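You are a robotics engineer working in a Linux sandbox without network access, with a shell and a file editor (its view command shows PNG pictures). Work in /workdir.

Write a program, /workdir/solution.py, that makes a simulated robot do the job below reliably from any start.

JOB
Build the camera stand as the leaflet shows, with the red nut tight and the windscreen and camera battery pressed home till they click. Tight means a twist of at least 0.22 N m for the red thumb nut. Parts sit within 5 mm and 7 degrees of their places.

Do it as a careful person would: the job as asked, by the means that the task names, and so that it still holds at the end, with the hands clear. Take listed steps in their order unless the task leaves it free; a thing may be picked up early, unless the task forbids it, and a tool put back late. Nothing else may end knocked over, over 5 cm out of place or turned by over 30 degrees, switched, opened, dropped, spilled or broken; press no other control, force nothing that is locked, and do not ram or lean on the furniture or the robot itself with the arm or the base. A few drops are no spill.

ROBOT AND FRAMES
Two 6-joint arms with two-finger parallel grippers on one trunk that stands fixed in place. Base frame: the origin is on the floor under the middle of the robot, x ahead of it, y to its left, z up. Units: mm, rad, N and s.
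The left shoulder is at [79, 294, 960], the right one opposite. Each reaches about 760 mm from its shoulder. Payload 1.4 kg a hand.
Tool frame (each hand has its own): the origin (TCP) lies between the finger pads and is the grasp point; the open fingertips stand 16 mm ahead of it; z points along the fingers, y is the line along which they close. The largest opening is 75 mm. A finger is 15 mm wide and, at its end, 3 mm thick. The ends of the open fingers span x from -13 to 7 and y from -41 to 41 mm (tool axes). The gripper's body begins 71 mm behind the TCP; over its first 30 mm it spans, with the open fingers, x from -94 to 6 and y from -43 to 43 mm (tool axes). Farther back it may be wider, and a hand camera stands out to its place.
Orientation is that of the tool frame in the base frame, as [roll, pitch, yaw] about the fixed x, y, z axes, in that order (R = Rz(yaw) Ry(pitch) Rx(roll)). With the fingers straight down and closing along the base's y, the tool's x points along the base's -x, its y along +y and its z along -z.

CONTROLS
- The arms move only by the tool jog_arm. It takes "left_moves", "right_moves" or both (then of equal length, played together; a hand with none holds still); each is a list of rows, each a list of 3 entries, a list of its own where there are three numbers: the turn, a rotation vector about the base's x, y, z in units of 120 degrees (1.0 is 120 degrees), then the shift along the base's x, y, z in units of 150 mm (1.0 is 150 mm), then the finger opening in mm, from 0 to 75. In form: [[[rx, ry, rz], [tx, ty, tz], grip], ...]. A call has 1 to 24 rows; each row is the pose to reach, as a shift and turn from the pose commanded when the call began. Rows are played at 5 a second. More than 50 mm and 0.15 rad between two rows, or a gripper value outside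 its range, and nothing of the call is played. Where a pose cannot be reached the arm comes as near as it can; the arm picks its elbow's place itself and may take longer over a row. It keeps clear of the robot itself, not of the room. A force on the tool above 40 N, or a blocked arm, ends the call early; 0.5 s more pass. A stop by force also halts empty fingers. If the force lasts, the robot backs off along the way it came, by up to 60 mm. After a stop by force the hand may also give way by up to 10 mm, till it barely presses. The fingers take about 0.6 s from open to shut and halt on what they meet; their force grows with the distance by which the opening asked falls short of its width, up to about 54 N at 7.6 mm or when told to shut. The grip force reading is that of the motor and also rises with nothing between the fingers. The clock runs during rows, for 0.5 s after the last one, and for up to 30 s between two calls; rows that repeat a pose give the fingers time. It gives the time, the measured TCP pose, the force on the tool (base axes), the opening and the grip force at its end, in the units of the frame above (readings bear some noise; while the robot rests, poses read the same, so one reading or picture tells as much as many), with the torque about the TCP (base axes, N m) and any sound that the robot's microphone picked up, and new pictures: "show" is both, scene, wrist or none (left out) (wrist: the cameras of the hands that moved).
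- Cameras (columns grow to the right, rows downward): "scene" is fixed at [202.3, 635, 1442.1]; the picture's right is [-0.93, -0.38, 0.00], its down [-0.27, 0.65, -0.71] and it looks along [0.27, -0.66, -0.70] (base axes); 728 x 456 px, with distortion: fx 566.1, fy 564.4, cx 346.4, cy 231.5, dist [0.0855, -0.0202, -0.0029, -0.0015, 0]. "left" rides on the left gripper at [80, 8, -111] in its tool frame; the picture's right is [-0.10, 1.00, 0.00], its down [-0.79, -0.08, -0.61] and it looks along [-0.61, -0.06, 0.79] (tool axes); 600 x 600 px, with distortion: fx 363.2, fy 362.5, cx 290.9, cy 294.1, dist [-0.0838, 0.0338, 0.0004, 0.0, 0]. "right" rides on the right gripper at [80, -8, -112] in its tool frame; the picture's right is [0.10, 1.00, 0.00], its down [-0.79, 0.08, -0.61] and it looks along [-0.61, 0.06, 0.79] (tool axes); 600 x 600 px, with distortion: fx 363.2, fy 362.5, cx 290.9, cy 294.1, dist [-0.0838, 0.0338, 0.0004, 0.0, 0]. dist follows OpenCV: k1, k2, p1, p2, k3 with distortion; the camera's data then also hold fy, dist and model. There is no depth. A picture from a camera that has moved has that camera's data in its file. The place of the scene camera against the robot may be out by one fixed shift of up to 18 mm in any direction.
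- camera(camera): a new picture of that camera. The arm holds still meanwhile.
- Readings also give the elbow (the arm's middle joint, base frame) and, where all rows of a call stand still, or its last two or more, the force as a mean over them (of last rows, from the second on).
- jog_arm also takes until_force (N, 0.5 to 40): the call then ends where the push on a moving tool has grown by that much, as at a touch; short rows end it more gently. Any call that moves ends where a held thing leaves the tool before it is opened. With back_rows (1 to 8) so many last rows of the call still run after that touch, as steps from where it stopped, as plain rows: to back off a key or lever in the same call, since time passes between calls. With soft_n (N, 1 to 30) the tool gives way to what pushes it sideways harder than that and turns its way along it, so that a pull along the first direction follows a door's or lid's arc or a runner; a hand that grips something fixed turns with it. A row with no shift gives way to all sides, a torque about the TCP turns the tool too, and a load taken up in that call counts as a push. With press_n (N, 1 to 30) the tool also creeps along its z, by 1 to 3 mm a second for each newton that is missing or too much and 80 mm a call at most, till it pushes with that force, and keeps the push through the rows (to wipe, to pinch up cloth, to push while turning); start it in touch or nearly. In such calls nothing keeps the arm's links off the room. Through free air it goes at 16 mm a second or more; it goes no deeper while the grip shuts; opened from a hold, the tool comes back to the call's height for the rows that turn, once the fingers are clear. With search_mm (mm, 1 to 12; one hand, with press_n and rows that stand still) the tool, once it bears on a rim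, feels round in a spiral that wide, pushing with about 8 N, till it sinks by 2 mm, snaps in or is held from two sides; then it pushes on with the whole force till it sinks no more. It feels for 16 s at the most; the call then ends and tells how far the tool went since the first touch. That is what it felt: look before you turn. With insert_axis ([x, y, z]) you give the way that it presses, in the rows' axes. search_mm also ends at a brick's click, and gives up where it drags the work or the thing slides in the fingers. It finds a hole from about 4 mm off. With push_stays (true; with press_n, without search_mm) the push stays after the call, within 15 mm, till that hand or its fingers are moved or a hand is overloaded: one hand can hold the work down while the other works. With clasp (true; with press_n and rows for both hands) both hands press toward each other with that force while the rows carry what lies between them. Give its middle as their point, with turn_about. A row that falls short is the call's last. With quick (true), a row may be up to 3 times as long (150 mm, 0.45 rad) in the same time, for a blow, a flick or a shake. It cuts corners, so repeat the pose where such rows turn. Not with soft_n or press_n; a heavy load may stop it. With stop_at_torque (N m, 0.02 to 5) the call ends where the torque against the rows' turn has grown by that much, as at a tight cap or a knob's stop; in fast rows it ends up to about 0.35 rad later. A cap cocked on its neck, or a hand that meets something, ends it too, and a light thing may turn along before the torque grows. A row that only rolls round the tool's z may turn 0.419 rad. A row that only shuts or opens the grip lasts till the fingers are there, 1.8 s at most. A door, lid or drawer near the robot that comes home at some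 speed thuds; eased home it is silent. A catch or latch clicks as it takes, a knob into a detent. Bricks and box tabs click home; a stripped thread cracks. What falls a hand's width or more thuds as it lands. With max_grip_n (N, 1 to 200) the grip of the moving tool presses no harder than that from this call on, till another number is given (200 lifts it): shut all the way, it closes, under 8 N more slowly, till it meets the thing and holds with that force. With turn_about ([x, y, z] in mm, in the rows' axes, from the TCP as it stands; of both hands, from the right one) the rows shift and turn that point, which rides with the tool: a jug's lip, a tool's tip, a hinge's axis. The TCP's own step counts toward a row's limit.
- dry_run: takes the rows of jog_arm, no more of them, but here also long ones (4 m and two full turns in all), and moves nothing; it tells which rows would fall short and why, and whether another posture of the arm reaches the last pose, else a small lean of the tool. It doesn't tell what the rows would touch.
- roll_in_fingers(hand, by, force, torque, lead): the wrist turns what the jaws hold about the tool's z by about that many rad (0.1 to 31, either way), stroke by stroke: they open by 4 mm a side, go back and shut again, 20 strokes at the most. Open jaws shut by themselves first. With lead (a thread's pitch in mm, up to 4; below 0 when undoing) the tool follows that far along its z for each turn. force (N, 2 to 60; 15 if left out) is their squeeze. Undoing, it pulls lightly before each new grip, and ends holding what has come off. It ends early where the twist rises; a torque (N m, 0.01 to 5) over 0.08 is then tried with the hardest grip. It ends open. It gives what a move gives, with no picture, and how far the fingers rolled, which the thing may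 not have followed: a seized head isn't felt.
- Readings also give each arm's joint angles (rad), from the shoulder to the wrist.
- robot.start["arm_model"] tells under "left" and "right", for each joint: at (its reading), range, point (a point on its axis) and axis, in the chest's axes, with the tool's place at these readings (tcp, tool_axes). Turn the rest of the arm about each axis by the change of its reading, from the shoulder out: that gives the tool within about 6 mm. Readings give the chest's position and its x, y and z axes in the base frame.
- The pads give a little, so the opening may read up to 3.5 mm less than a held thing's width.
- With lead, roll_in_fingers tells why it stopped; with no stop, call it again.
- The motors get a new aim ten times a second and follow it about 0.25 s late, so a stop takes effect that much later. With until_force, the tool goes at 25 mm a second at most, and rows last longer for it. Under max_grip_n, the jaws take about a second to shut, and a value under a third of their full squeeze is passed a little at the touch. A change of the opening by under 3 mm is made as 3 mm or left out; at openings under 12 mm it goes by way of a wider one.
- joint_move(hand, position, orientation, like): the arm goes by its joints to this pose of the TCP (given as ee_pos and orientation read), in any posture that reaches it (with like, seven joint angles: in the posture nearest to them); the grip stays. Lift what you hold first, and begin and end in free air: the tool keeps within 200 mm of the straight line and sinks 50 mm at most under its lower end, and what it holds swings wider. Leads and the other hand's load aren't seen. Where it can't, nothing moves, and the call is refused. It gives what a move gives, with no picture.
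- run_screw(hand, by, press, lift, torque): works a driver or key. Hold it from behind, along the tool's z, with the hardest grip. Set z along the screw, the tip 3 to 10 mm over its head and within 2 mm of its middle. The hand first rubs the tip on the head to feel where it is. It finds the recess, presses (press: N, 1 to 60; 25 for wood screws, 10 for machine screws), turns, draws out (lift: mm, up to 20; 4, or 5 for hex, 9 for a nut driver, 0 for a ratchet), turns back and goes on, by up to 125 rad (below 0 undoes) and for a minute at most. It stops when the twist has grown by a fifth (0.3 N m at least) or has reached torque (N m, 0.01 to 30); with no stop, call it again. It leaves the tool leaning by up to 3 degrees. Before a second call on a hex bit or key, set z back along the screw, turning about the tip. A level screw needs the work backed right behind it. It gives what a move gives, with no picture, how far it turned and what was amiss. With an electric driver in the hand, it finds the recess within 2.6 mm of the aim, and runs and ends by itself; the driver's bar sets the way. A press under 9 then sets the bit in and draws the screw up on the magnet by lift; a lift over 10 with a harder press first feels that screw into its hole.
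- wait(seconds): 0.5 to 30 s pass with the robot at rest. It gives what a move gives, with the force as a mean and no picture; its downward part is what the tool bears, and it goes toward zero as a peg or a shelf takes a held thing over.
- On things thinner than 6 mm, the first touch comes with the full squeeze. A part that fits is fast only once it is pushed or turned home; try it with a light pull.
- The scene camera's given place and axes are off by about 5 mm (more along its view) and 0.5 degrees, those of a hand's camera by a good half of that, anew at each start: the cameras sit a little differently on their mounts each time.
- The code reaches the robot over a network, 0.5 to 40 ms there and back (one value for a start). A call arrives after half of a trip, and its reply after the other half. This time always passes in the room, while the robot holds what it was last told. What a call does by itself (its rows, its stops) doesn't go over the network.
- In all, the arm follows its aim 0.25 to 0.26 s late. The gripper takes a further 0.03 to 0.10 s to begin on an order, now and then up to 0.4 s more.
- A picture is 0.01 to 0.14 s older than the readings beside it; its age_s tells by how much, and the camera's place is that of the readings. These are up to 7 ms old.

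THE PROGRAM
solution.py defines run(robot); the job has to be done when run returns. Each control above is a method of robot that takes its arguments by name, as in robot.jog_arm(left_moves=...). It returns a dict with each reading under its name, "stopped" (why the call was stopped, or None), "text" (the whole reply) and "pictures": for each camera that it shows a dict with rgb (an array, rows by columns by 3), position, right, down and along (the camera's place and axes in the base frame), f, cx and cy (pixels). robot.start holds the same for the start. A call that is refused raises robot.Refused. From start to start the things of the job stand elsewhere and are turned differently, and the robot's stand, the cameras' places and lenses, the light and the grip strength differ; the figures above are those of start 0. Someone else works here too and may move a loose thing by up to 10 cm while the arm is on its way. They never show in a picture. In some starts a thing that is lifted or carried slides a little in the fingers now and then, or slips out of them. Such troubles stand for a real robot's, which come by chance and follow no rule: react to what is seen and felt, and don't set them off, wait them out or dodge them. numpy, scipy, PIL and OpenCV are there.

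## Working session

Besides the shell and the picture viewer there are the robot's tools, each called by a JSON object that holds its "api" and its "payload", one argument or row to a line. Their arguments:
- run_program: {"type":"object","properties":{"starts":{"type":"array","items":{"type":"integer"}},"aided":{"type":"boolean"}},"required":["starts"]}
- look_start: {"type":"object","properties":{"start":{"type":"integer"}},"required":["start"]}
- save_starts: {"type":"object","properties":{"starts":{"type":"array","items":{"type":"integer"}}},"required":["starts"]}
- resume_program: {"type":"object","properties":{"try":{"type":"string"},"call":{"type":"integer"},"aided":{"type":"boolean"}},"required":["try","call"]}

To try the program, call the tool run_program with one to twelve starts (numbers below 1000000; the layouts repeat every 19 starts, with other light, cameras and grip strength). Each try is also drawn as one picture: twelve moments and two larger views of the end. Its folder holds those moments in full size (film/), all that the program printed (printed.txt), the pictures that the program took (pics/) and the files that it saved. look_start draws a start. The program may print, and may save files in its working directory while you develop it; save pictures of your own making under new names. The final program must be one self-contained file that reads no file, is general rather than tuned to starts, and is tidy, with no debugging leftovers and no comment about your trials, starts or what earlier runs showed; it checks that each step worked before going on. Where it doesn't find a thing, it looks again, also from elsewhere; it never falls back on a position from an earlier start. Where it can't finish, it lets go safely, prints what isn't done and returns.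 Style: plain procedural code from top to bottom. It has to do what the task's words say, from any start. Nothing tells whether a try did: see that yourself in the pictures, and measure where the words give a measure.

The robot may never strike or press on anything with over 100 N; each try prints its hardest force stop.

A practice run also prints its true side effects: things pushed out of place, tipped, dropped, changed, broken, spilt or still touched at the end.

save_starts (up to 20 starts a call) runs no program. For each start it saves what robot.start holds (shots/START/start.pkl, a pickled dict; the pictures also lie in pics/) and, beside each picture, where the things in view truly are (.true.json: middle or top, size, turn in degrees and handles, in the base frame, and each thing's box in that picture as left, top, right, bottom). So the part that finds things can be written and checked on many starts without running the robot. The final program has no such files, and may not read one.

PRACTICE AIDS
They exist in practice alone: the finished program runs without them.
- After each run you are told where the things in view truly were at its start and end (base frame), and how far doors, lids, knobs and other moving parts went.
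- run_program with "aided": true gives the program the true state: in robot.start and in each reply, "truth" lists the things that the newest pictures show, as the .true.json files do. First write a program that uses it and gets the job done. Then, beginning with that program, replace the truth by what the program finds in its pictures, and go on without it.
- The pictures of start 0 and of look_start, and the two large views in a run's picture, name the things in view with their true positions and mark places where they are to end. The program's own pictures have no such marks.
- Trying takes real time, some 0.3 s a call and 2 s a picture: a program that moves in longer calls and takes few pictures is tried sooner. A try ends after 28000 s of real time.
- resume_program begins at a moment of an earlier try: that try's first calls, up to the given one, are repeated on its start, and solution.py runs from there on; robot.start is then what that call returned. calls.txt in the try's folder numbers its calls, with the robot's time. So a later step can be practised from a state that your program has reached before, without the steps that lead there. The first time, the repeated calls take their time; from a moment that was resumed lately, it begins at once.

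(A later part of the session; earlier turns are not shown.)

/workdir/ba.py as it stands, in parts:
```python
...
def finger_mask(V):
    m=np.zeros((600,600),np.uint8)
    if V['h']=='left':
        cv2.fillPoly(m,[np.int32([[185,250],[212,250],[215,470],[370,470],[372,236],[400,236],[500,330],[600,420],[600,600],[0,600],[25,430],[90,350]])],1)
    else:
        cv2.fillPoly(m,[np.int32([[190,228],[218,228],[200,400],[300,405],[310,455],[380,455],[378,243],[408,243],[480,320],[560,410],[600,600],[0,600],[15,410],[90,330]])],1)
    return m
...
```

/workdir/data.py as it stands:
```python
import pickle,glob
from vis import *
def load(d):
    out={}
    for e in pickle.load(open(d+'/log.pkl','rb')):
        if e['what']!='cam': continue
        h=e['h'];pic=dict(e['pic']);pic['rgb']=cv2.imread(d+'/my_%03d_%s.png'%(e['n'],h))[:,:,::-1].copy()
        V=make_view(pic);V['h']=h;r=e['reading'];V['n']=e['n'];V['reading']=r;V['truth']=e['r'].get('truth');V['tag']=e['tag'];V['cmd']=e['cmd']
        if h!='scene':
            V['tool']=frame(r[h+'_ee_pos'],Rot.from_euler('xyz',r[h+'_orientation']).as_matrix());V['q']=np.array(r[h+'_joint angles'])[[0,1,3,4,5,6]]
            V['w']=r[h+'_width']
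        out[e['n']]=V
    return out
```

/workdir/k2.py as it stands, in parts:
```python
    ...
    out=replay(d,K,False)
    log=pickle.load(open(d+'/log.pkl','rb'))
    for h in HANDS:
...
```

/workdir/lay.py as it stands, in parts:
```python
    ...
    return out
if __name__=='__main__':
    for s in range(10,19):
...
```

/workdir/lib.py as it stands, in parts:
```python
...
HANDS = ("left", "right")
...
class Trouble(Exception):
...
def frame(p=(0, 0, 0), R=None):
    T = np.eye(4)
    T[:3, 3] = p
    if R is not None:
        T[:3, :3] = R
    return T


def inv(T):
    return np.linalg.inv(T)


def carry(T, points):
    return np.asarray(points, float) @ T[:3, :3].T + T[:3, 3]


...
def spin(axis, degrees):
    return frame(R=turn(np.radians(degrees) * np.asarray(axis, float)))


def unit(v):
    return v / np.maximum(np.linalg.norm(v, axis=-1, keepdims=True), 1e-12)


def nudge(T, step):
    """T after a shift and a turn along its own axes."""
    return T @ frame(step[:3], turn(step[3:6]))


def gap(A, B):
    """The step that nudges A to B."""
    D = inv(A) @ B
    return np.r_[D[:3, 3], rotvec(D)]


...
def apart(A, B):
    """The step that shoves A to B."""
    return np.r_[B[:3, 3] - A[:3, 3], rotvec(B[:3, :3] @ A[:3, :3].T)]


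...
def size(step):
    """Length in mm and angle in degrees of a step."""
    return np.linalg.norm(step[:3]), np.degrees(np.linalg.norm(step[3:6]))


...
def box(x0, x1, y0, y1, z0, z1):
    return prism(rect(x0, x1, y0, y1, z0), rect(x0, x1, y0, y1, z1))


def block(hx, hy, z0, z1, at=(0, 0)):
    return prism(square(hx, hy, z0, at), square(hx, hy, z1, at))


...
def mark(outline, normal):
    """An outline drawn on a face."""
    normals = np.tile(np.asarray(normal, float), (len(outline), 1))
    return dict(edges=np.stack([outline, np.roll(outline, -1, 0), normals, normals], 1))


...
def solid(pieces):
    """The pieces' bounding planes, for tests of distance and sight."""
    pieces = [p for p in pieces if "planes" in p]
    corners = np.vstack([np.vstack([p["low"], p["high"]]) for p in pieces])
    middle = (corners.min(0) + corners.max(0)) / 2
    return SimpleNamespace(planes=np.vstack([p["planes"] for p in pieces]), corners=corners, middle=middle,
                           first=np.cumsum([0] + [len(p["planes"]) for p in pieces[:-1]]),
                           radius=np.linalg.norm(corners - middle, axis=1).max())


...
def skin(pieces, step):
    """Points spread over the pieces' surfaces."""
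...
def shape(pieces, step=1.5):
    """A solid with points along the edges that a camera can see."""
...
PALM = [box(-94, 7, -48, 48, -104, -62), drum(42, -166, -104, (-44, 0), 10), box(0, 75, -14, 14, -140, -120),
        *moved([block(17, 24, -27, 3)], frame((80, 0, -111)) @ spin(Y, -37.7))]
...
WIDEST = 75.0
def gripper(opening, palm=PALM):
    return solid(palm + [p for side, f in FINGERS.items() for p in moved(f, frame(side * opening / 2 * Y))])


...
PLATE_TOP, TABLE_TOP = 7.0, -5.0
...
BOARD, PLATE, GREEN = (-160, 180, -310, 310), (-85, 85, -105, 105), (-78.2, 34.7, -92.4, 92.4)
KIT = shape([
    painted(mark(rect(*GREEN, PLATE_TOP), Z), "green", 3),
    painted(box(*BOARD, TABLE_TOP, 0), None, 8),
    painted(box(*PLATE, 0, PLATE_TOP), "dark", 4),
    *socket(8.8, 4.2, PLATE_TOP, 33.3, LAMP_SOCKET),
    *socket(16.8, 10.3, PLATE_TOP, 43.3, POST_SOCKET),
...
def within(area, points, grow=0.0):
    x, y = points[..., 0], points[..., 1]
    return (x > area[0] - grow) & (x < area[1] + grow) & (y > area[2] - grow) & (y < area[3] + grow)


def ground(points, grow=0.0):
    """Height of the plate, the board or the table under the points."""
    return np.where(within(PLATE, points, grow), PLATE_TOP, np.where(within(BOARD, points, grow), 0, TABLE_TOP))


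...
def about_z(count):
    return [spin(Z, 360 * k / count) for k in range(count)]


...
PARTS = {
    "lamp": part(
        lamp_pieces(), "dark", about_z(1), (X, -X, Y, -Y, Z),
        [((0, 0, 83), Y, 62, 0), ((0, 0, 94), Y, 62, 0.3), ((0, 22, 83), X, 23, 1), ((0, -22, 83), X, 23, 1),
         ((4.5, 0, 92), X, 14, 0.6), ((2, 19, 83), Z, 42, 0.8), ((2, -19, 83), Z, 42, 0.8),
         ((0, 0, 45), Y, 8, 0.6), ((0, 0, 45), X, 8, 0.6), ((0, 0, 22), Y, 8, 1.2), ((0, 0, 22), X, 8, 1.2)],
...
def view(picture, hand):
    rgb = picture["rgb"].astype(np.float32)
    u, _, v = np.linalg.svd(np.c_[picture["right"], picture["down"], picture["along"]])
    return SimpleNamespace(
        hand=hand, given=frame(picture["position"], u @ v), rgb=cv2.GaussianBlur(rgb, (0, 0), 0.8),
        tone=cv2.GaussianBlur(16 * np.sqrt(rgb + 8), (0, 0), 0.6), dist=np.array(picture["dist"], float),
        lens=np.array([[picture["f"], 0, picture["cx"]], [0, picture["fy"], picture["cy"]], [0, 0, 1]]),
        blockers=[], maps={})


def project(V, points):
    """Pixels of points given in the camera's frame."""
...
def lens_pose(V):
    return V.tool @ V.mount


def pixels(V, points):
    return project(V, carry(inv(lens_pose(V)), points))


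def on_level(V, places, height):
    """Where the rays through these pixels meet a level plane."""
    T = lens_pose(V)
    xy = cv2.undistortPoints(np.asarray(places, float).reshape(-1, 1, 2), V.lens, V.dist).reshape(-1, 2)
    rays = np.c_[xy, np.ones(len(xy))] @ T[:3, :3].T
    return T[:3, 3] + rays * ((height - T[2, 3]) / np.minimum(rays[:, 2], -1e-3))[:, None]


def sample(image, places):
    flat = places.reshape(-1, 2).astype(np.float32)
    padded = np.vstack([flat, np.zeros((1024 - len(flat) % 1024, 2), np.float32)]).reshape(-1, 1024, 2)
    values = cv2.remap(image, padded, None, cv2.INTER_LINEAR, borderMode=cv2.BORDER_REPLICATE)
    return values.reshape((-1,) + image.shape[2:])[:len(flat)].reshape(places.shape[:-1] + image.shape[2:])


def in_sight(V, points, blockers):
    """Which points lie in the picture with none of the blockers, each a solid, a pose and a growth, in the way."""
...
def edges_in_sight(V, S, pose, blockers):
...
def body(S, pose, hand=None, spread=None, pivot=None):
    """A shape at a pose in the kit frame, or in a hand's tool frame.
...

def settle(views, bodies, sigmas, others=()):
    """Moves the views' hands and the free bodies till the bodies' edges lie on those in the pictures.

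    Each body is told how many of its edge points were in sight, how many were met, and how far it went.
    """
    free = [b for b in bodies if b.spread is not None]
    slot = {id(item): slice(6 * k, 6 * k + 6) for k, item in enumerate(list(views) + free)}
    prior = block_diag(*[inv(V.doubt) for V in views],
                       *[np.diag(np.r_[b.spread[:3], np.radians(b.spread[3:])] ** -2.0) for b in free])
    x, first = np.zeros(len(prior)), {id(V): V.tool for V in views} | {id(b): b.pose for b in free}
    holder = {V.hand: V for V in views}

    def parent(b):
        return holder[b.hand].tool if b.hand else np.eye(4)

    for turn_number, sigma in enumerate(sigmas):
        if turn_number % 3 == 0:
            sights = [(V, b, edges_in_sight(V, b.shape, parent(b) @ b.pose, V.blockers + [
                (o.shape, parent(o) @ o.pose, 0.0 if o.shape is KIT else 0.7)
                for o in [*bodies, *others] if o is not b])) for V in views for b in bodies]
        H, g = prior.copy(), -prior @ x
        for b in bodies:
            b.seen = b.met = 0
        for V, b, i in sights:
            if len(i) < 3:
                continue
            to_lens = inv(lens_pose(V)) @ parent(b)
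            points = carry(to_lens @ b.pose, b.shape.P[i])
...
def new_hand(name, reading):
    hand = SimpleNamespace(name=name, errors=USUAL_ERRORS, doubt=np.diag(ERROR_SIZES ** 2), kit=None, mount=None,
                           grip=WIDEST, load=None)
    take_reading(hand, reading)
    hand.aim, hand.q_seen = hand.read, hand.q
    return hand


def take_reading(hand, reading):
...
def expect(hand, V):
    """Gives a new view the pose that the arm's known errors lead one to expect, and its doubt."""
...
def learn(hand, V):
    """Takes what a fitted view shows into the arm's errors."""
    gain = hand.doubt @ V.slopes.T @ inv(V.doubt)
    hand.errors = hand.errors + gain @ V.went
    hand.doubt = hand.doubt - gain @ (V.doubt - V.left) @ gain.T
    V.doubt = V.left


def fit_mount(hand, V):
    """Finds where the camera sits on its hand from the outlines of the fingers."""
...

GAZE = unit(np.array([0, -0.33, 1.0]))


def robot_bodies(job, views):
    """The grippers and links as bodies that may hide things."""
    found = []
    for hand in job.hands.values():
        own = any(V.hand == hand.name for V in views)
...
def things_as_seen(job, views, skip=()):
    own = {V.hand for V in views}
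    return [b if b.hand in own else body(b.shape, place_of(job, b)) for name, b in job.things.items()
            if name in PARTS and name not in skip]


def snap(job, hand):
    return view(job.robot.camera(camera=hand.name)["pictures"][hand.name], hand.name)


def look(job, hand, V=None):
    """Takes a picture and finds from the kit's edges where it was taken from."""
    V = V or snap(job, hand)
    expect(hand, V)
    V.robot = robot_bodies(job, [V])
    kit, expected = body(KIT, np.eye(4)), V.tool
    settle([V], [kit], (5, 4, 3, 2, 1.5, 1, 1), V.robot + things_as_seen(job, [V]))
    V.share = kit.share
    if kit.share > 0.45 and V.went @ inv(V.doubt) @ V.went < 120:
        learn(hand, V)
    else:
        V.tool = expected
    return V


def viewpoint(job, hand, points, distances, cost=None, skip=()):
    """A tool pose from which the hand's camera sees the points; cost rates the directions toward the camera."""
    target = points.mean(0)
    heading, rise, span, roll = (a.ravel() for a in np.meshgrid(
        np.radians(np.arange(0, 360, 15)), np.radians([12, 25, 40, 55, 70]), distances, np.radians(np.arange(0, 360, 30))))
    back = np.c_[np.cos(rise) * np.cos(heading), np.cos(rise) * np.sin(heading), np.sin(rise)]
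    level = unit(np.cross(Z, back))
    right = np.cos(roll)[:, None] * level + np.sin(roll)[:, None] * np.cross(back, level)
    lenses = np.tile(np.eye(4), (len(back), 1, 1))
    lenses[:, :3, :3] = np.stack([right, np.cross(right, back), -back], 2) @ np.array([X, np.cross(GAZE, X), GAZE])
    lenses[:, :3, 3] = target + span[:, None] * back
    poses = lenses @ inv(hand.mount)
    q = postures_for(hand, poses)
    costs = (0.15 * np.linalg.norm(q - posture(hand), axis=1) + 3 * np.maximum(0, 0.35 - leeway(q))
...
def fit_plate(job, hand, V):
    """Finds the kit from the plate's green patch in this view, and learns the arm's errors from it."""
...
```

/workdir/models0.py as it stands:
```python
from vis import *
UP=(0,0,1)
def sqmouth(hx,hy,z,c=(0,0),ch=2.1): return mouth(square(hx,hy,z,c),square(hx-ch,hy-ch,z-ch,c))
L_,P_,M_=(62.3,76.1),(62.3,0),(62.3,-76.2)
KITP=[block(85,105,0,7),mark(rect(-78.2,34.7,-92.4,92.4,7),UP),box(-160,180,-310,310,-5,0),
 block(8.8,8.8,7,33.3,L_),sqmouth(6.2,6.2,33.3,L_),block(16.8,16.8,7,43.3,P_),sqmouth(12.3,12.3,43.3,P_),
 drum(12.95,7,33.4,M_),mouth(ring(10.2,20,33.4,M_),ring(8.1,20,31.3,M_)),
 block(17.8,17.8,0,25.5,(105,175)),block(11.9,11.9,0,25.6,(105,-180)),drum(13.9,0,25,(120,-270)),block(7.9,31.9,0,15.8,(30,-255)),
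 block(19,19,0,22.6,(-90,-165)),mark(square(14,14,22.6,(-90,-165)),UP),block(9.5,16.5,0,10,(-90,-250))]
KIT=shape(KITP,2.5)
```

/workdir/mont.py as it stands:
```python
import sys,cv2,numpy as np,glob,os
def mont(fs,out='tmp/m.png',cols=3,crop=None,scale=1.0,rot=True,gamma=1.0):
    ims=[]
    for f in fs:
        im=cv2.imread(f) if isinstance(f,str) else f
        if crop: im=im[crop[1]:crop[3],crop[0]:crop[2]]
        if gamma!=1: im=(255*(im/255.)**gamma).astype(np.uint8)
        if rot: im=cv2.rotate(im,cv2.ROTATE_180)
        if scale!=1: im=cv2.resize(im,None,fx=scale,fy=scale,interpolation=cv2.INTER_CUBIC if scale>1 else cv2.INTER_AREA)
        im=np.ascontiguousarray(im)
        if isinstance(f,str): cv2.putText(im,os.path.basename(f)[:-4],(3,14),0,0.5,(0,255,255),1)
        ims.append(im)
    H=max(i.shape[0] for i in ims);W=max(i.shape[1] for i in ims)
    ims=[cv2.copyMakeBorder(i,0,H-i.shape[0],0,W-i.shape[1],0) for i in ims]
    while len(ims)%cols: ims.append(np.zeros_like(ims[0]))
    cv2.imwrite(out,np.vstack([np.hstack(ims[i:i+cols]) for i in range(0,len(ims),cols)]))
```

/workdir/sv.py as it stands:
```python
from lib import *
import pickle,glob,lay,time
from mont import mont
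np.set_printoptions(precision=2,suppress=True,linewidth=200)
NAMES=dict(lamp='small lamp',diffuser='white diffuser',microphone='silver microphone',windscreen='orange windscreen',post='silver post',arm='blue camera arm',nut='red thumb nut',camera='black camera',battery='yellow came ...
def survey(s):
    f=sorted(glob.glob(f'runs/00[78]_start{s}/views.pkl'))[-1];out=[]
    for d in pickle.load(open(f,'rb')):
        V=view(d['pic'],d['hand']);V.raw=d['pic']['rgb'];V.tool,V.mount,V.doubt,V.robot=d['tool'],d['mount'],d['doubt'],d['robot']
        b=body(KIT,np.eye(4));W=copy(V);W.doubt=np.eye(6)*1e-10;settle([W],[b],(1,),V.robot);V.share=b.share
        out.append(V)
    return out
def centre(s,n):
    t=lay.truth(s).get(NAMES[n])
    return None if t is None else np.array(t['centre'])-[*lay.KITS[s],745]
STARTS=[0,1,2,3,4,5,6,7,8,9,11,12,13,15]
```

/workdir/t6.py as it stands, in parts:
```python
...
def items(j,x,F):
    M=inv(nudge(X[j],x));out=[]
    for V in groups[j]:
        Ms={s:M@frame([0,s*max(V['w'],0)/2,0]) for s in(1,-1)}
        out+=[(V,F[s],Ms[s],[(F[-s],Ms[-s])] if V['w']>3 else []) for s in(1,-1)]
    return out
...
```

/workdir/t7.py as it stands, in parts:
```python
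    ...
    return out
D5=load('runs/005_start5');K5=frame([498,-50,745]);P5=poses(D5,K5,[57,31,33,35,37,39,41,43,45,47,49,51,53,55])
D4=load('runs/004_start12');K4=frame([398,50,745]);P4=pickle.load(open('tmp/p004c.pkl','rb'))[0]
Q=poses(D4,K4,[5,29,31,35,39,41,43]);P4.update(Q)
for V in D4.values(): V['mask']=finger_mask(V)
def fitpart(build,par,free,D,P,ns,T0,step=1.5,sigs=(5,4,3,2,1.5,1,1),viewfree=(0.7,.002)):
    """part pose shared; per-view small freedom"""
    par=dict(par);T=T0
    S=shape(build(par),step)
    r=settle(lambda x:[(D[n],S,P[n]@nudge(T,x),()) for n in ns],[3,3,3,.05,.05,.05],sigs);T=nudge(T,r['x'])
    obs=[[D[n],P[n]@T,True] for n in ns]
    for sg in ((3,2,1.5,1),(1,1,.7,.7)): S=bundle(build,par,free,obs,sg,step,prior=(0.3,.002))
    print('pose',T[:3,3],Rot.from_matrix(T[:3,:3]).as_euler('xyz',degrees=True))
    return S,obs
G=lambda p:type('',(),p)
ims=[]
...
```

```bash
cd /workdir; python - <<'E'
s=open('src/d_vision.py').read()
s=s.replace("def settle(views, bodies, sigmas, others=()):","def settle(views, bodies, sigmas, others=(), start=np.zeros(6)):")
s=s.replace("""    holder = {V.hand: V for V in views}
""","""    holder = {V.hand: V for V in views}
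    x[:6], views[0].tool = start, nudge(views[0].tool, start)
""")
s=s.replace("V.blockers + [\n","[\n").replace("blockers=[], maps={})","maps={})")
open('src/d_vision.py','w').write(s)
s=open('src/g_looking.py').read()
a=s.index("def look(job");b=s.index("def viewpoint")
s=s[:a]+'''def look(job, hand, V=None):
    """Takes a picture and finds from the kit's edges where it was taken from."""
    V = V or snap(job, hand)
    expect(hand, V)
    V.robot = robot_bodies(job, [V])
    others, best = V.robot + things_as_seen(job, [V]), None
    scale = np.r_[1, 1, 1, 250, 250, 250]
    sizes, axes = np.linalg.eigh(V.doubt * np.outer(scale, scale))
    for start in [np.zeros(6)] + [k * np.sqrt(sizes[i]) * axes[:, i] / scale for i in (5, 4, 3) for k in (2, -2)]:
        trial, kit = copy(V), body(KIT, np.eye(4))
        settle([trial], [kit], (6, 5, 4, 3, 2, 1.5, 1, 1), others, start)
        trial.share = kit.share if trial.went @ inv(V.doubt) @ trial.went < 150 else 0
        if best is None or trial.share > best.share:
            best = trial
        if best.share > 0.75 or kit.seen < 60:
            break
    V.share = best.share
    if best.share > 0.58:
        learn(hand, best)
        V = best
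    board = BOARD_POINTS[in_sight(V, BOARD_POINTS, [(b.shape, body_pose(V, b), 3) for b in others])]
    if len(board) > 40 or hand.white is None:
        hand.white = np.median(sample(V.rgb, pixels(V, board)) if len(board) else V.rgb.reshape(-1, 3), 0)
    V.white = hand.white
    return V


'''+s[b:]
s=s.replace('''GAZE = unit(np.array([0, -0.33, 1.0]))
''','''GAZE = unit(np.array([0, -0.33, 1.0]))
BOARD_POINTS = np.array([p for p in level_grid(BOARD, 15, 0).reshape(-1, 3) if not within(PLATE, p, 15)])


def body_pose(V, b):
    return V.tool @ b.pose if b.hand else b.pose
''')
open('src/g_looking.py','w').write(s)
s=open('src/b_models.py').read()
s=s.replace('''def ground(points''','''def level_grid(area, step, height):
    return np.stack(np.meshgrid(np.arange(area[0], area[1], step), np.arange(area[2], area[3], step), float(height)),
                    -1)[:, :, 0]


def ground(points''')
open('src/b_models.py','w').write(s)
s=open('src/e_hands.py').read()
s=s.replace("grip=WIDEST, load=None)","white=None, grip=WIDEST, load=None)")
open('src/e_hands.py','w').write(s)
E
cat > src/h_finding.py <<'E'


# ---------------------------------------------------------------- finding the parts

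WORK_AREA = (-200, 225, -480, 480)
HUES = {"red": (-6, 20), "orange": (-53, 15), "yellow": (-78, 13), "blue": (138, 25)}
PAST_THE_EDGE = box(-600, -186, -900, 900, -60, TABLE_TOP)
RESTING = (3, 3, 2, 5, 5, 8)


def colour_map(V, colour):
    """From 1 where the picture has this colour to -1 where it has not."""
    if colour not in V.maps:
        r, g, b = np.log((V.rgb + 4) / (V.white + 4).astype(np.float32)).transpose(2, 0, 1)
        strength, light = np.hypot(r - g, b - g), np.maximum(np.maximum(r, g), b)
        if colour in HUES:
            hue, width = HUES[colour]
            value = np.minimum((strength - 0.33) / 0.1, (width - np.abs(np.degrees(np.arctan2(b - g, r - g)) - hue)) / 6)
        elif colour == "dark":
            value = np.minimum((-0.52 - light) / 0.12, (0.3 - strength) / 0.08)
        elif colour == "light":
            value = np.maximum((light + 0.6) / 0.12, (strength - 0.17) / 0.06)
        else:
            usual = cv2.medianBlur(np.clip(80 * light + 160, 0, 255).astype(np.uint8), 75)
            odd = np.maximum(np.abs(light - (usual - 160.0) / 80), cv2.medianBlur(np.uint8(100 * np.minimum(strength, 2)), 75) / 300)
            value = np.minimum((odd - 0.1) / 0.06, (0.25 - strength) / 0.08)
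        V.maps[colour] = np.clip(value, -1, 1).astype(np.float32)
    return V.maps[colour]


def outline(V, piece, pose):
    """The outline of a convex piece in the picture, or None."""
    corners = np.vstack([piece["low"], piece["high"]]) if "planes" in piece else piece["edges"][:, 0]
    points = carry(inv(lens_pose(V)) @ pose, corners)
    points = points[points[:, 2] > 20]
    return cv2.convexHull(np.round(project(V, points)).astype(np.int32)) if len(points) > 2 else None


def unexplained(V, colour, others):
    """1 where the picture may show a part of this colour, 0 where something known stands."""
    mask = np.ones(V.rgb.shape[:2], np.float32)
    known = [(p, np.eye(4)) for p in KIT.pieces[3:]]
    if colour not in HUES:
        for piece, value in ((PAST_THE_EDGE, 0), (KIT.pieces[2], 0), (KIT.pieces[0], 1)):
            edge = np.concatenate([np.linspace(a, b, 12) for a, b in piece["edges"][:, :2]])
            polygon = outline(V, dict(edges=edge[:, None]), np.eye(4))
            if polygon is not None:
                cv2.fillConvexPoly(mask, polygon, value)
    for piece, pose in known + [(p, body_pose(V, b)) for b in V.robot + others for p in b.shape.pieces]:
        polygon = outline(V, piece, pose) if "planes" in piece else None
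        if polygon is not None:
            cv2.fillConvexPoly(mask, polygon, 0)
    return cv2.erode(mask, np.ones((5, 5)))


def figure(V, S, pose):
    """The part as the view would show it: 1 for its colour, 2 for a light patch; and where that cut-out lies."""
    eye = carry(inv(pose), lens_pose(V)[:3, 3])
    polygons = [(outline(V, p, pose), 1 if "planes" in p else 2) for p in S.pieces if p.get("colour") == S.colour
                or p.get("colour") == "light" and unit(eye - p["edges"][0, 0]) @ p["edges"][0, 2] > 0.15]
    if any(polygon is None for polygon, _ in polygons):
        return None, None
    x, y, width, height = cv2.boundingRect(np.vstack([polygon for polygon, _ in polygons]))
    if max(width, height) > 900:
        return None, None
    drawing = np.zeros((height, width), np.uint8)
    for polygon, value in polygons:
        cv2.fillConvexPoly(drawing, polygon - (x, y), value)
    return drawing, np.array([x, y])


def cut_out(image, corner, shape_):
    return cv2.warpAffine(image, np.c_[np.eye(2), -corner], shape_[::-1], flags=cv2.INTER_NEAREST)


def colour_match(V, S, pose, mask):
    """The area in mm2 that has the expected colour less that which has not, and the whole area in view."""
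    drawing, corner = figure(V, S, pose)
    if drawing is None:
        return 0.0, 0.0
    weight = cut_out(mask, corner, drawing.shape) * (np.linalg.norm(
        carry(pose, S.middle) - lens_pose(V)[:3, 3]) / V.lens[0, 0]) ** 2
    match = sum((cut_out(colour_map(V, colour), corner, drawing.shape) * weight)[drawing == value].sum()
                for value, colour in ((1, S.colour), (2, "light")))
    return match, weight[drawing > 0].sum()


def seeds(S, views, masks):
    """The places with most of the part's colour, each with the view that shows it best."""
    grid = level_grid(WORK_AREA, 5, min(20, carry(S.rests[0], S.middle)[2]))
    maps = []
    for V, mask in zip(views, masks):
        blurred = cv2.GaussianBlur((colour_map(V, S.colour) + 0.6) * mask, (0, 0), 7)
        flat = grid.reshape(-1, 3)
        maps.append((sample(blurred, pixels(V, flat)) * in_sight(V, flat, [])).reshape(grid.shape[:2]))
    total = np.sum(maps, 0) * ~within((185, 400, 225, 530), grid, -10)
    for _ in range(4):
        k = np.unravel_index(total.argmax(), total.shape)
        if total[k] < 0.25:
            return
        total[np.linalg.norm(grid - grid[k], axis=2) < 35] = 0
        yield grid[k], int(np.argmax([m[k] / np.linalg.norm(lens_pose(V)[:3, 3] - grid[k]) ** 0.3
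                                      for m, V in zip(maps, views)]))


def guesses(S, V, mask, seed):
    """Ways in which the part could lie near a seed, by how well its outline covers its colour."""
    evidence, found = colour_map(V, S.colour) * mask, []
    patch = np.maximum(evidence, colour_map(V, "light") * mask * 0.5)
    body_middle = solid([p for p in S.pieces if p.get("colour") == S.colour]).middle
    for rest in S.rests:
        scores = []
        for yaw in range(0, 360, 12):
            pose = spin(Z, yaw) @ rest
            middle = carry(pose, body_middle)
            level = float(ground(seed))
            pose = frame(on_level(V, pixels(V, seed), level + middle[2])[0] - middle) @ pose
            drawing, corner = figure(V, S, pose)
            if drawing is None:
                continue
            pad = max(drawing.shape) // 2
            window = np.add(drawing.shape, 2 * pad).tolist()
            match = sum(cv2.matchTemplate(cut_out(image, corner - pad, window), np.float32(drawing == value), cv2.TM_CCORR)
                        for value, image in ((1, evidence), (2, patch)) if (drawing == value).any())
            _, score, _, shift = cv2.minMaxLoc(match)
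            there = on_level(V, pixels(V, seed) + shift - pad, level + middle[2])[0]
            scores.append((score, frame(there - middle + (ground(there) - level) * Z) @ spin(Z, yaw) @ rest))
        found += scores
    kept = []
    for score, pose in sorted(found, key=lambda f: -f[0]):
        if score > 0.6 * max(f[0] for f in found) and all(differ(S, pose, T, 15, 20) for T in kept) and len(kept) < 10:
            kept.append(pose)
    return kept


def nearest_turn(S, pose, aim):
    """Of the poses in which the part looks as in this one, the one turned most like aim."""
    best = max((pose @ T for T in S.turns), key=lambda T: np.trace(T[:3, :3].T @ aim[:3, :3]))
    if S.round:
        D = best[:3, :3].T @ aim[:3, :3]
        best = best @ spin(Z, np.degrees(np.arctan2(D[1, 0] - D[0, 1], D[0, 0] + D[1, 1])))
    return best


def offset(S, pose, aim):
    """How many mm and degrees a part is from where it should be."""
    pose = nearest_turn(S, pose, aim)
    return np.linalg.norm(carry(pose, S.middle) - carry(aim, S.middle)), size(apart(pose, aim))[1]


def differ(S, A, B, mm, degrees):
    shift, angle = offset(S, A, B)
    return shift > mm or angle > degrees


def rate(S, pose, views, masks, others, spread=RESTING):
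    """Fits a guess to the views that show it and tells how well it agrees with them."""
    used = [k for k, V in enumerate(views) if in_sight(V, carry(pose, S.skin[::20]), [
        (b.shape, body_pose(V, b), 0) for b in V.robot]).mean() > 0.3]
    b = body(S, pose, spread=spread)
    b.score, b.share, b.match, b.seen = -np.inf, 0, 0, 0
    if used:
        settle([copy(views[k]) for k in used], [b], (4, 3, 3, 2, 1.5, 1, 1), [body(KIT, np.eye(4)), *others])
        match, area = np.sum([colour_match(views[k], S, b.pose, masks[k]) for k in used], 0)
        b.match = match / max(area, 1)
        b.score = b.met - 0.5 * b.seen + match / (8 if S.colour not in ("silver", "white") else 40)
    return b


def plausible(b):
    if b.shape.colour in ("silver", "white"):
        return b.share > 0.6 and b.seen > 50
    return b.share > 0.42 and b.match > 0.35 and b.seen > 30


def search(job, name, views, hints=()):
    """All the ways in which the views allow the part to lie, the best first."""
    S, others = PARTS[name], things_as_seen(job, [], (name,))
    masks = [unexplained(V, S.colour, others) for V in views]
    found = [rate(S, pose, views, masks, others, (1.5, 1.5, 2, 2, 2, 3)) for pose in hints]
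    if S.colour not in ("silver", "white") or not any(map(plausible, found)):
        for seed, k in seeds(S, views, masks):
            found += [rate(S, pose, views, masks, others) for pose in guesses(S, views[k], masks[k], seed)]
    found = sorted(filter(plausible, found), key=lambda b: -b.score)
    return [b for k, b in enumerate(found) if all(differ(S, b.pose, o.pose, 6, 25) for o in found[:k])]


def holder_poses(S):
    return [frame(S.holder[:3]) @ T for T in about_z(4 if len(S.turns) == 1 else 1)] if S.holder else []
E
python - <<'E'
s=open('/workdir/src/d_vision.py').read()
s=s.replace("""                (o.shape, parent(o) @ o.pose, 0.0 if o.shape is KIT else 0.7)
                for o in [*bodies, *others] if o is not b])) for V in views for b in bodies]""","""                (o.shape, parent(o) @ o.pose, 0.0 if o.shape is KIT else 0.7) for o in [*bodies, *others] if o is not b
            ] + [(o.shape, V.tool @ o.pose if o.hand else o.pose, 1.0) for o in V.robot]))
                for V in views for b in bodies]""").replace("maps={})","robot=[], maps={})")
open('/workdir/src/d_vision.py','w').write(s)
s=open('/workdir/src/g_looking.py').read()
s=s.replace("others, best = V.robot + things_as_seen(job, [V]), None","others, best = things_as_seen(job, [V]), None").replace("3) for b in others])]","3) for b in V.robot + others])]")
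open('/workdir/src/g_looking.py','w').write(s)
s=open('/workdir/src/a_geometry.py').read()
s=s.replace("return SimpleNamespace(planes=np.vstack([p[\"planes\"] for p in pieces]), corners=corners, middle=middle,\n                           first","return SimpleNamespace(planes=np.vstack([p[\"planes\"] for p in pieces]), corners=corners, middle=middle,\n                           pieces=pieces, first")
open('/workdir/src/a_geometry.py','w').write(s)
s=open('/workdir/sv.py').read()
s=s.replace("V.robot=d['tool'],d['mount'],d['doubt'],d['robot']","V.robot=d['tool'],d['mount'],d['doubt'],[body(gripper(75,PALM[:1]),np.eye(4),V.hand)]").replace("(1,),V.robot)","(1,))")
s=s.replace("        out.append(V)","        V.white=np.median(sample(V.rgb,pixels(V,BOARD_POINTS[in_sight(V,BOARD_POINTS,[(V.robot[0].shape,V.tool,3)])])),0)\n        if V.share>0.65: out.append(V)")
open('/workdir/sv.py','w').write(s)
E
cat > k4.py <<'E'
from sv import *
import sys
res={}
for s in ([int(a) for a in sys.argv[1:]] or STARTS):
    views=survey(s);job=SimpleNamespace(things={},hands={});t=time.time();line=f'{s:2d} '
    for n in ('post','microphone','diffuser','nut','arm','windscreen','battery','camera','lamp'):
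        S=PARTS[n];f=search(job,n,views,holder_poses(S));c=centre(s,n)
        if not f: line+=f'{n[:3]} NONE | ';continue
        b=f[0];job.things[n]=b;e=np.linalg.norm(carry(b.pose,S.middle)-c) if c is not None else -1
        line+=f'{n[:3]} {e:.1f} {b.share:.2f}/{b.match:.1f} m{b.score-f[1].score if len(f)>1 else 999:.0f}{" BAD" if e>4 else ""}| '
    print(line,'%.1fs'%(time.time()-t),'lamp x up %.1f'%job.things['lamp'].pose[2,0] if 'lamp' in job.things else '');res[s]={n:b.pose for n,b in job.things.items()}
if len(sys.argv)==1: pickle.dump(res,open('tmp/found.pkl','wb'))
E
cat src/*.py > lib.py; python k4.py
```

```text
 0 pos 0.2 0.91/-0.1 m999| mic -1.0 0.94/0.8 m999| dif 1.0 0.97/0.7 m999| nut 1.9 0.90/0.9 m208| arm 1.3 0.83/0.7 m38| win 2.6 0.86/0.9 m52| bat 2.1 1.00/0.9 m47| cam 305.7 0.49/0.8 m733 BAD| lam NONE |  11.2s 
 1 pos 0.3 0.82/0.0 m999| mic 1.0 0.96/0.9 m999| dif 0.6 0.92/0.6 m999| nut 1.1 0.95/0.9 m172| arm 1.8 0.87/0.6 m240| win 1.2 0.94/0.7 m34| bat 2.5 0.97/0.9 m80| cam 1.4 0.81/0.9 m100| lam 2.5 0.78/0.8 m81|  9.1s lamp x up 1.0
 2 pos 0.4 0.86/-0.1 m999| mic -1.0 0.96/0.9 m999| dif 0.7 0.91/-0.3 m999| nut 1.4 0.95/0.9 m108| arm 1.2 0.88/0.6 m233| win 2.0 0.99/0.8 m10| bat 2.1 0.97/0.9 m171| cam 3.1 0.86/0.8 m198| lam 2.8 0.74/0.8 m345|  8.8s lamp x up 1.0
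 3 pos 0.6 0.87/-0.3 m999| mic 1.7 0.92/0.6 m999| dif 0.6 0.92/0.3 m999| nut 1.5 0.94/0.9 m293| arm 1.2 0.90/0.7 m182| win 1.3 0.88/0.9 m9| bat 1.4 0.98/0.9 m171| cam 0.9 0.86/0.8 m351| lam 1.4 0.88/0.8 m133|  11.0s lamp x up 1.0
 4 pos 0.4 0.93/-0.2 m999| mic 1.5 0.93/0.9 m999| dif 0.8 0.89/0.2 m999| nut 2.7 0.95/0.9 m72| arm 0.9 0.89/0.7 m215| win 1.3 0.99/0.8 m0| bat 1.1 0.94/0.8 m177| cam 2.1 0.50/0.4 m40| lam 1.7 0.87/0.9 m74|  9.7s lamp x up 1.0
 5 pos 0.6 0.86/-0.2 m999| mic 1.1 0.94/0.8 m999| dif 1.4 0.93/0.4 m999| nut 1.7 0.95/0.9 m166| arm 1.4 0.84/0.7 m92| win 1.0 0.93/0.4 m38| bat 0.9 0.97/0.9 m76| cam 1.0 0.86/0.7 m762| lam 0.5 0.74/0.7 m999|  9.4s lamp x up -0.0
 6 pos 0.5 0.87/0.0 m999| mic 1.3 0.91/0.5 m999| dif 0.1 0.91/0.4 m999| nut 2.1 0.94/1.0 m114| arm 2.3 0.79/0.8 m5| win 1.3 0.95/0.8 m4| bat 3.2 0.89/1.0 m999| cam NONE | lam 1.8 0.80/0.8 m583|  9.8s lamp x up 1.0
 7 pos 0.6 0.87/-0.1 m999| mic 1.7 0.91/0.8 m999| dif 0.3 0.86/0.6 m999| nut 1.8 0.93/0.9 m82| arm 0.8 0.89/0.7 m170| win 0.7 0.98/0.8 m21| bat 0.8 0.94/0.8 m999| cam 306.1 0.45/0.8 m999 BAD| lam NONE |  9.4s 
 8 pos 0.6 0.89/-0.0 m999| mic 1.9 0.94/0.8 m999| dif 0.4 0.81/0.0 m999| nut 2.7 0.90/0.9 m115| arm 1.1 0.86/0.7 m67| win 2.1 0.99/0.8 m3| bat 2.3 0.97/0.8 m118| cam 1.6 0.87/0.8 m332| lam NONE |  8.9s 
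 9 pos 0.9 0.80/-0.0 m999| mic 1.8 0.90/0.6 m999| dif 1.3 0.84/0.9 m999| nut 1.0 0.98/0.9 m32| arm 4.8 0.93/0.7 m11 BAD| win 1.2 0.90/0.7 m5| bat 0.9 0.96/0.9 m137| cam 1.1 0.85/0.4 m463| lam 61.5 0.62/0.9 m70 BAD|  8.7s lamp x up 1.0
11 pos 0.6 0.79/-0.5 m999| mic 1.2 0.92/0.5 m999| dif 0.7 0.80/0.6 m999| nut 2.2 0.92/0.9 m195| arm 1.9 0.89/0.7 m121| win 1.2 0.87/0.8 m26| bat 0.7 0.94/0.8 m178| cam 1.0 0.88/0.7 m14| lam 2.1 0.78/0.9 m231|  11.4s lamp x up 1.0
12 pos 0.6 0.92/0.2 m999| mic 1.1 0.96/0.5 m999| dif 0.8 0.99/1.0 m999| nut 1.4 0.91/0.9 m183| arm 1.3 0.88/0.7 m107| win 1.8 0.88/0.8 m37| bat 2.2 1.00/1.0 m288| cam 2.5 0.93/0.9 m116| lam 63.1 0.52/0.7 m118 BAD|  8.8s lamp x up -0.0
13 pos 0.5 0.87/-0.2 m999| mic NONE | dif NONE | nut 2.7 0.94/1.0 m56| arm 0.8 0.83/0.7 m95| win 1.7 0.90/0.8 m3| bat NONE | cam 1.3 0.85/0.5 m154| lam 2.2 0.85/0.9 m164|  10.9s lamp x up 1.0
15 pos 0.4 0.89/-0.1 m999| mic 2.2 0.94/0.9 m999| dif 0.8 0.87/-0.0 m999| nut 2.0 0.85/0.9 m209| arm 0.6 0.89/0.7 m154| win 1.5 0.93/0.8 m19| bat 1.4 1.00/0.9 m102| cam 1.4 0.83/0.8 m37| lam 3.3 0.71/0.9 m448|  14.8s lamp x up 1.0
```

```bash
cd /workdir; cat >> sv.py <<'E'
def overlay(V,items,centre,half,px=220,extra=None):
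    """items: (shape,pose,colour)"""
    c=pixels(V,np.array(centre,float));hw=half*363/np.linalg.norm(lens_pose(V)[:3,3]-centre);sc=px/(2*hw)
    A=np.array([[-sc,0,px/2+sc*c[0]],[0,-sc,px/2+sc*c[1]]])
    src=(255*(V.raw[:,:,::-1]/255.)**0.7).astype(np.uint8) if extra is None else cv2.cvtColor(np.uint8(127+127*extra),cv2.COLOR_GRAY2BGR)
    im=cv2.warpAffine(src,A,(px,px),flags=cv2.INTER_CUBIC)
    for S,T,col in items:
        i=edges_in_sight(V,S,T,[(o.shape,body_pose(V,o),1) for o in V.robot])
        for u in pixels(V,carry(T,S.P[i]))@A[:,:2].T+A[:,2]: cv2.circle(im,(int(u[0]*8),int(u[1]*8)),5,col,-1,cv2.LINE_AA,3)
    return im
E
python - <<'E'
from sv import *
F=pickle.load(open('tmp/found.pkl','rb'));ims=[]
for s,n in ((0,'camera'),(6,'camera'),(9,'lamp'),(12,'lamp'),(8,'lamp')):
    c=centre(s,n);vs=[V for V in survey(s) if in_sight(V,c[None].astype(float),[(V.robot[0].shape,V.tool,1)])[0]];print(s,len(vs))
    for V in (vs*2)[-2:]:
        ims.append(overlay(V,[(PARTS[n],F[s][n],(0,0,255))] if n in F[s] else [],c,90,200));ims.append(overlay(V,[],c,90,200,colour_map(V,'dark')*unexplained(V,'dark',[])))
mont(ims,cols=8,rot=False)
E
```

```text
0 4
6 3
9 2
12 4
8 1
```

View /workdir/tmp/m.png

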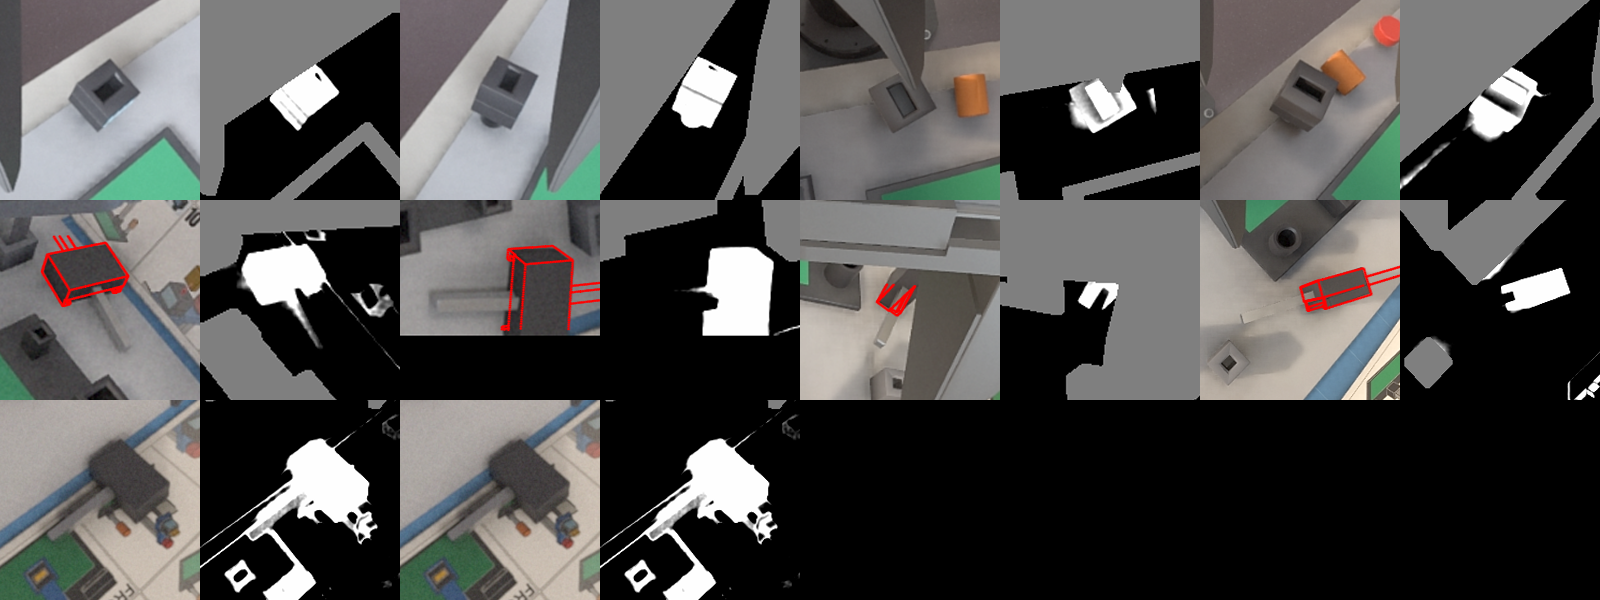

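```bash
cd /workdir; cat > k1.py <<'E'
from lib import *
import pickle,time
np.set_printoptions(precision=2,suppress=True,linewidth=200)
def replay(d,K,order=None):
    log=pickle.load(open(d+'/log.pkl','rb'));out={}
    cams=[e for e in log if e['what']=='cam' and e['h']!='scene']
    job=SimpleNamespace(things={},hands={h:new_hand(h,cams[0]['reading']) for h in HANDS})
    def load(e):
        pic=dict(e['pic']);pic['rgb']=cv2.imread(d+'/my_%03d_%s.png'%(e['n'],e['h']))[:,:,::-1].copy()
        V=view(pic,e['h']);V.raw=pic['rgb'];V.n=e['n']
        for h in HANDS: take_reading(job.hands[h],e['reading'])
        return V
    for h in HANDS:
        e=[e for e in cams if e['h']==h][0];V=load(e);job.hands[h].kit=K;job.hands[h].mount=fit_mount(job.hands[h],V)[1]
    for h in HANDS:
        for e in [e for e in cams if e['h']==h]:
            if fit_plate(job,job.hands[h],load(e)): break
    for rep in (0,1):
        for e in cams: out[e['n']]=look(job,job.hands[e['h']],load(e))
    print({n:round(float(V.share),2) for n,V in out.items() if V.share<0.7})
    return out
if __name__=='__main__':
    for d,K in (('runs/004_start12',frame([398,50,745])),('runs/005_start5',frame([498,-50,745]))):
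        o=replay(d,K);pickle.dump({n:inv(lens_pose(V)) for n,V in o.items()},open('tmp/poses_'+d[5:8]+'.pkl','wb'))
E
python k1.py; python - <<'E'
from ba import *
import pickle
src=open('t7.py').read()
exec(src[src.index('def fitpart'):src.index('G=lambda')])
G=lambda p:type('',(),p)
D5=load('runs/005_start5');P5=pickle.load(open('tmp/poses_005.pkl','rb'))
for V in D5.values():
    if V['h']!='scene': V['mask']=finger_mask(V)
def lamp(p):
    g=G(p)
    out=[block(g.s,g.s,0,g.z0),box(g.xf,g.xb,-g.hy,g.hy,g.z0,g.zt),box(g.xr,g.xf,-g.hy,g.hy,g.z0,g.zl),mark(np.array([[g.xf,-g.ly,g.l0],[g.xf,g.ly,g.l0],[g.xf,g.ly,g.l1],[g.xf,-g.ly,g.l1]]),(-1,0,0))]
    for s in(1,-1): out+=[box(g.xr,g.xf,s*g.wy,s*g.hy,g.zl,g.zr),box(g.xr,g.xl,s*g.py,s*g.wy,g.zl,g.zr)]
    return out
p=dict(s=4,z0=62,xf=-2.5,xb=11.5,hy=31,xr=-11.5,zl=65,ly=27,l0=66,l1=102,wy=28,zr=103,xl=-8.5,py=23.5,zt=104)
S,obs=fitpart(lamp,p,list(p),D5,P5,[31,33,35,37,39,41],frame([105,-180,0]))
ims=[overlay(o[0],S,o[1],400,centre=np.array([0,0,85.]),half=42) for o in (obs[1],obs[2],obs[3],obs[4])]
mont(ims,cols=4,rot=False)
E
```

```text
{43: 0.0}
{35: 0.18, 53: 0.55}
rms 0.8054238394126384 2188.6524712512846 {'s': 3.97, 'z0': 63.77, 'xf': -2.22, 'xb': 12.25, 'hy': 30.5, 'xr': -12.2, 'zl': 64.82, 'ly': 27.89, 'l0': 65.76, 'l1': 102.56, 'wy': 30.41, 'zr': 104.37, 'xl': -8.93, 'py': 23.48, 'zt': 102.71}
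rms 0.5182510215268388 2657.6155239712416 {'s': 3.95, 'z0': 64.2, 'xf': -2.22, 'xb': 12.15, 'hy': 30.48, 'xr': -12.27, 'zl': 65.0, 'ly': 28.49, 'l0': 65.59, 'l1': 102.86, 'wy': 30.47, 'zr': 104.33, 'xl': -8.82, 'py': 23.66, 'zt': 102.97}
pose [ 107.601 -179.216   -0.06 ] [ 0.506 -0.952  0.931]
```

View /workdir/tmp/m.png

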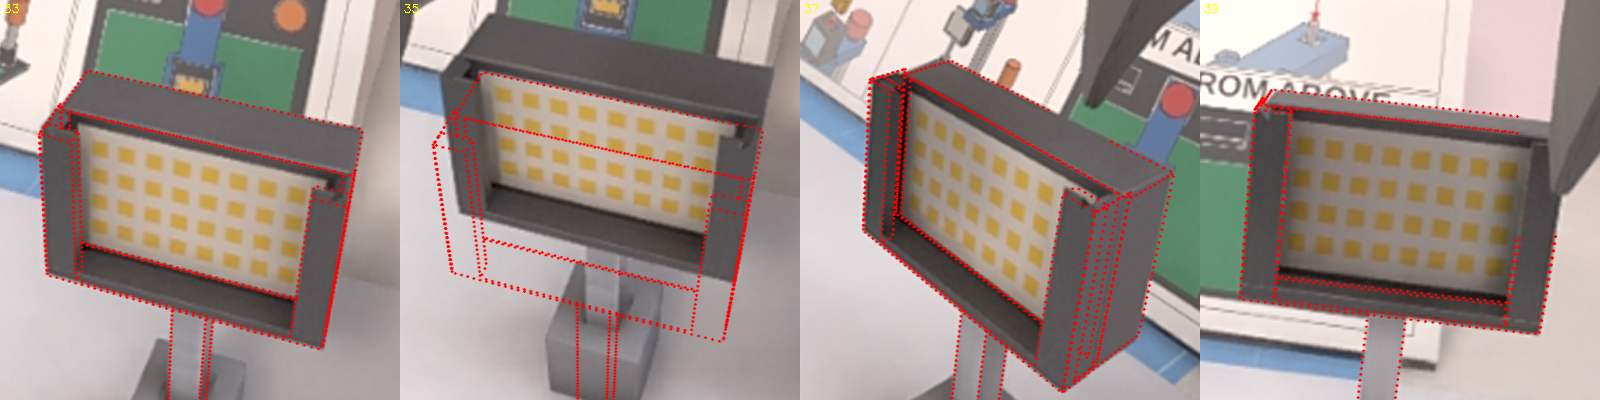

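```bash
cd /workdir; python - <<'E'
from k1 import *
log=pickle.load(open('runs/005_start5/log.pkl','rb'));m0=None
for e in log:
    if e['what']=='cam' and e['h']=='right' and 29<e['n']<58:
        h=new_hand('right',e['reading']);p=e['pic'];G=frame(p['position'],np.c_[p['right'],p['down'],p['along']]);m=inv(h.read)@G
        if m0 is None: m0=m
        print(e['n'],gap(m0,m)[:3],p.get('age_s'),'cmd err',h.read[:3,3]-e['cmd']['right'][0],e['reading']['right_wrist_force'])
print(p.keys(),e['r'])
E
```

```text
31 [ 0. -0.  0.] 0.104 cmd err [-2.67 -1.9  -0.59] [-9.7, -1.2, -2.5]
33 [-0.3  -0.11 -0.45] 0.109 cmd err [-1.59  0.7   2.  ] [1.5, 1.3, 2.7]
35 [ 0.01  0.02 -0.32] 0.091 cmd err [ 0.34 -1.    0.61] [-10.2, -1.2, -1.7]
37 [-0.7  -0.27  0.34] 0.095 cmd err [-1.7 -0.7 -3.4] [4.9, 0.9, -0.6]
39 [ 0.18 -0.28 -0.32] 0.099 cmd err [-1.1 -0.1 -2.2] [4.7, 0.8, -1.2]
41 [-0.72 -0.31  0.29] 0.089 cmd err [0.8 0.3 2.1] [-7.4, 0.6, 0.0]
43 [-0.16 -0.14 -0.56] 0.103 cmd err [1.61 0.   0.1 ] [1.0, 0.0, -0.4]
45 [ 0.21 -0.55 -0.96] 0.107 cmd err [-1.38  0.11 -1.61] [3.0, 0.1, -0.1]
47 [ 0.38 -1.03 -0.72] 0.112 cmd err [-1.6  1.   0.2] [3.1, 2.2, -1.7]
49 [-0.96 -0.04  0.68] 0.101 cmd err [ 1.  -0.2  0.2] [-4.1, 2.1, 0.6]
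51 [-0.06 -0.17 -0.74] 0.081 cmd err [2.1 1.3 0.4] [-3.1, 0.3, 0.3]
53 [-0.13 -1.4  -1.28] 0.095 cmd err [-0.09  0.5  -1.5 ] [4.2, -0.1, -1.3]
55 [-1.02  0.17  0.4 ] 0.083 cmd err [-0.49  0.5  -1.  ] [0.5, 0.2, -1.2]
57 [ 0.01  0.28 -0.43] 0.097 cmd err [-1.7  1.5  2.3] [1.0, 0.1, -2.0]
dict_keys(['position', 'right', 'down', 'along', 'f', 'cx', 'cy', 'fy', 'dist', 'model', 'age_s']) {'stopped': None, 'text': 'taken', 'taken': '', 'truth': [{'name': 'silver post', 'centre': [603.0, 125.0, 839.0], 'size': [20.0, 20.0, 188.0], 'yaw': -90.0, 'tilt': 0, 'foot_top_z': [745.0, 933.0]}, {'name': 'blue camera arm', 'centre': [553.0, 254.0, 755.0], 'size': [52.0, 122.0, 21.0], 'yaw': 141.0, 'tilt': 0, 'foot_top_z': [745.0, 766.0]}, {'name': 'black camera', 'centre': [442.0, -211.0, 775.0], 'size': [40.0, 40.0, 58.0], 'yaw': -27.0, 'tilt': 5, 'foot_top_z': [744.0, 806.0]}, {'name': 'small lamp', 'centre': [603.0, -230.0, 797.0], 'size': [62.0, 23.0, 104.0], 'yaw': -92.0, 'tilt': 0, 'foot_top_z': [745.0, 849.0]}, {'name': 'white diffuser', 'centre': [528.0, -305.0, 770.0], 'size': [55.0, 3.0, 51.0], 'yaw': -90.0, 'tilt': 0, 'foot_top_z': [745.0, 796.0]}, {'name': 'silver microphone', 'centre': [618.0, -320.0, 789.0], 'size': [16.0, 16.0, 88.0], 'yaw': -90.0, 'tilt': 0, 'foot_top_z': [745.0, 833.0]}, {'name': 'red thumb nut', 'centre': [373.0, -107.0, 756.0], 'size': [34.0, 32.0, 22.0], 'yaw': -105.0, 'tilt': 0, 'foot_top_z': [745.0, 767.0]}, {'name': 'orange windscreen', 'centre': [354.0, -227.0, 759.0], 'size': [30.0, 29.0, 38.0], 'yaw': -57.0, 'tilt': 90, 'foot_top_z': [745.0, 774.0]}, {'name': 'stand plate', 'centre': [498.0, -50.0, 767.0], 'size': [210.0, 170.0, 44.0], 'yaw': -90.0, 'tilt': 0, 'foot_top_z': [745.0, 789.0]}, {'name': 'grey kit board', 'centre': [508.0, -50.0, 755.0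], 'size': [620.0, 340.0, 31.0], 'yaw': -90.0, 'tilt': 0, 'foot_top_z': [740.0, 771.0]}, {'name': 'stand leaflet', 'centre': [799.0, -47.0, 873.0], 'size': [420.0, 193.0, 265.0], 'yaw': -92.0, 'tilt': 0, 'foot_top_z': [740.0, 1005.0]}]}
```

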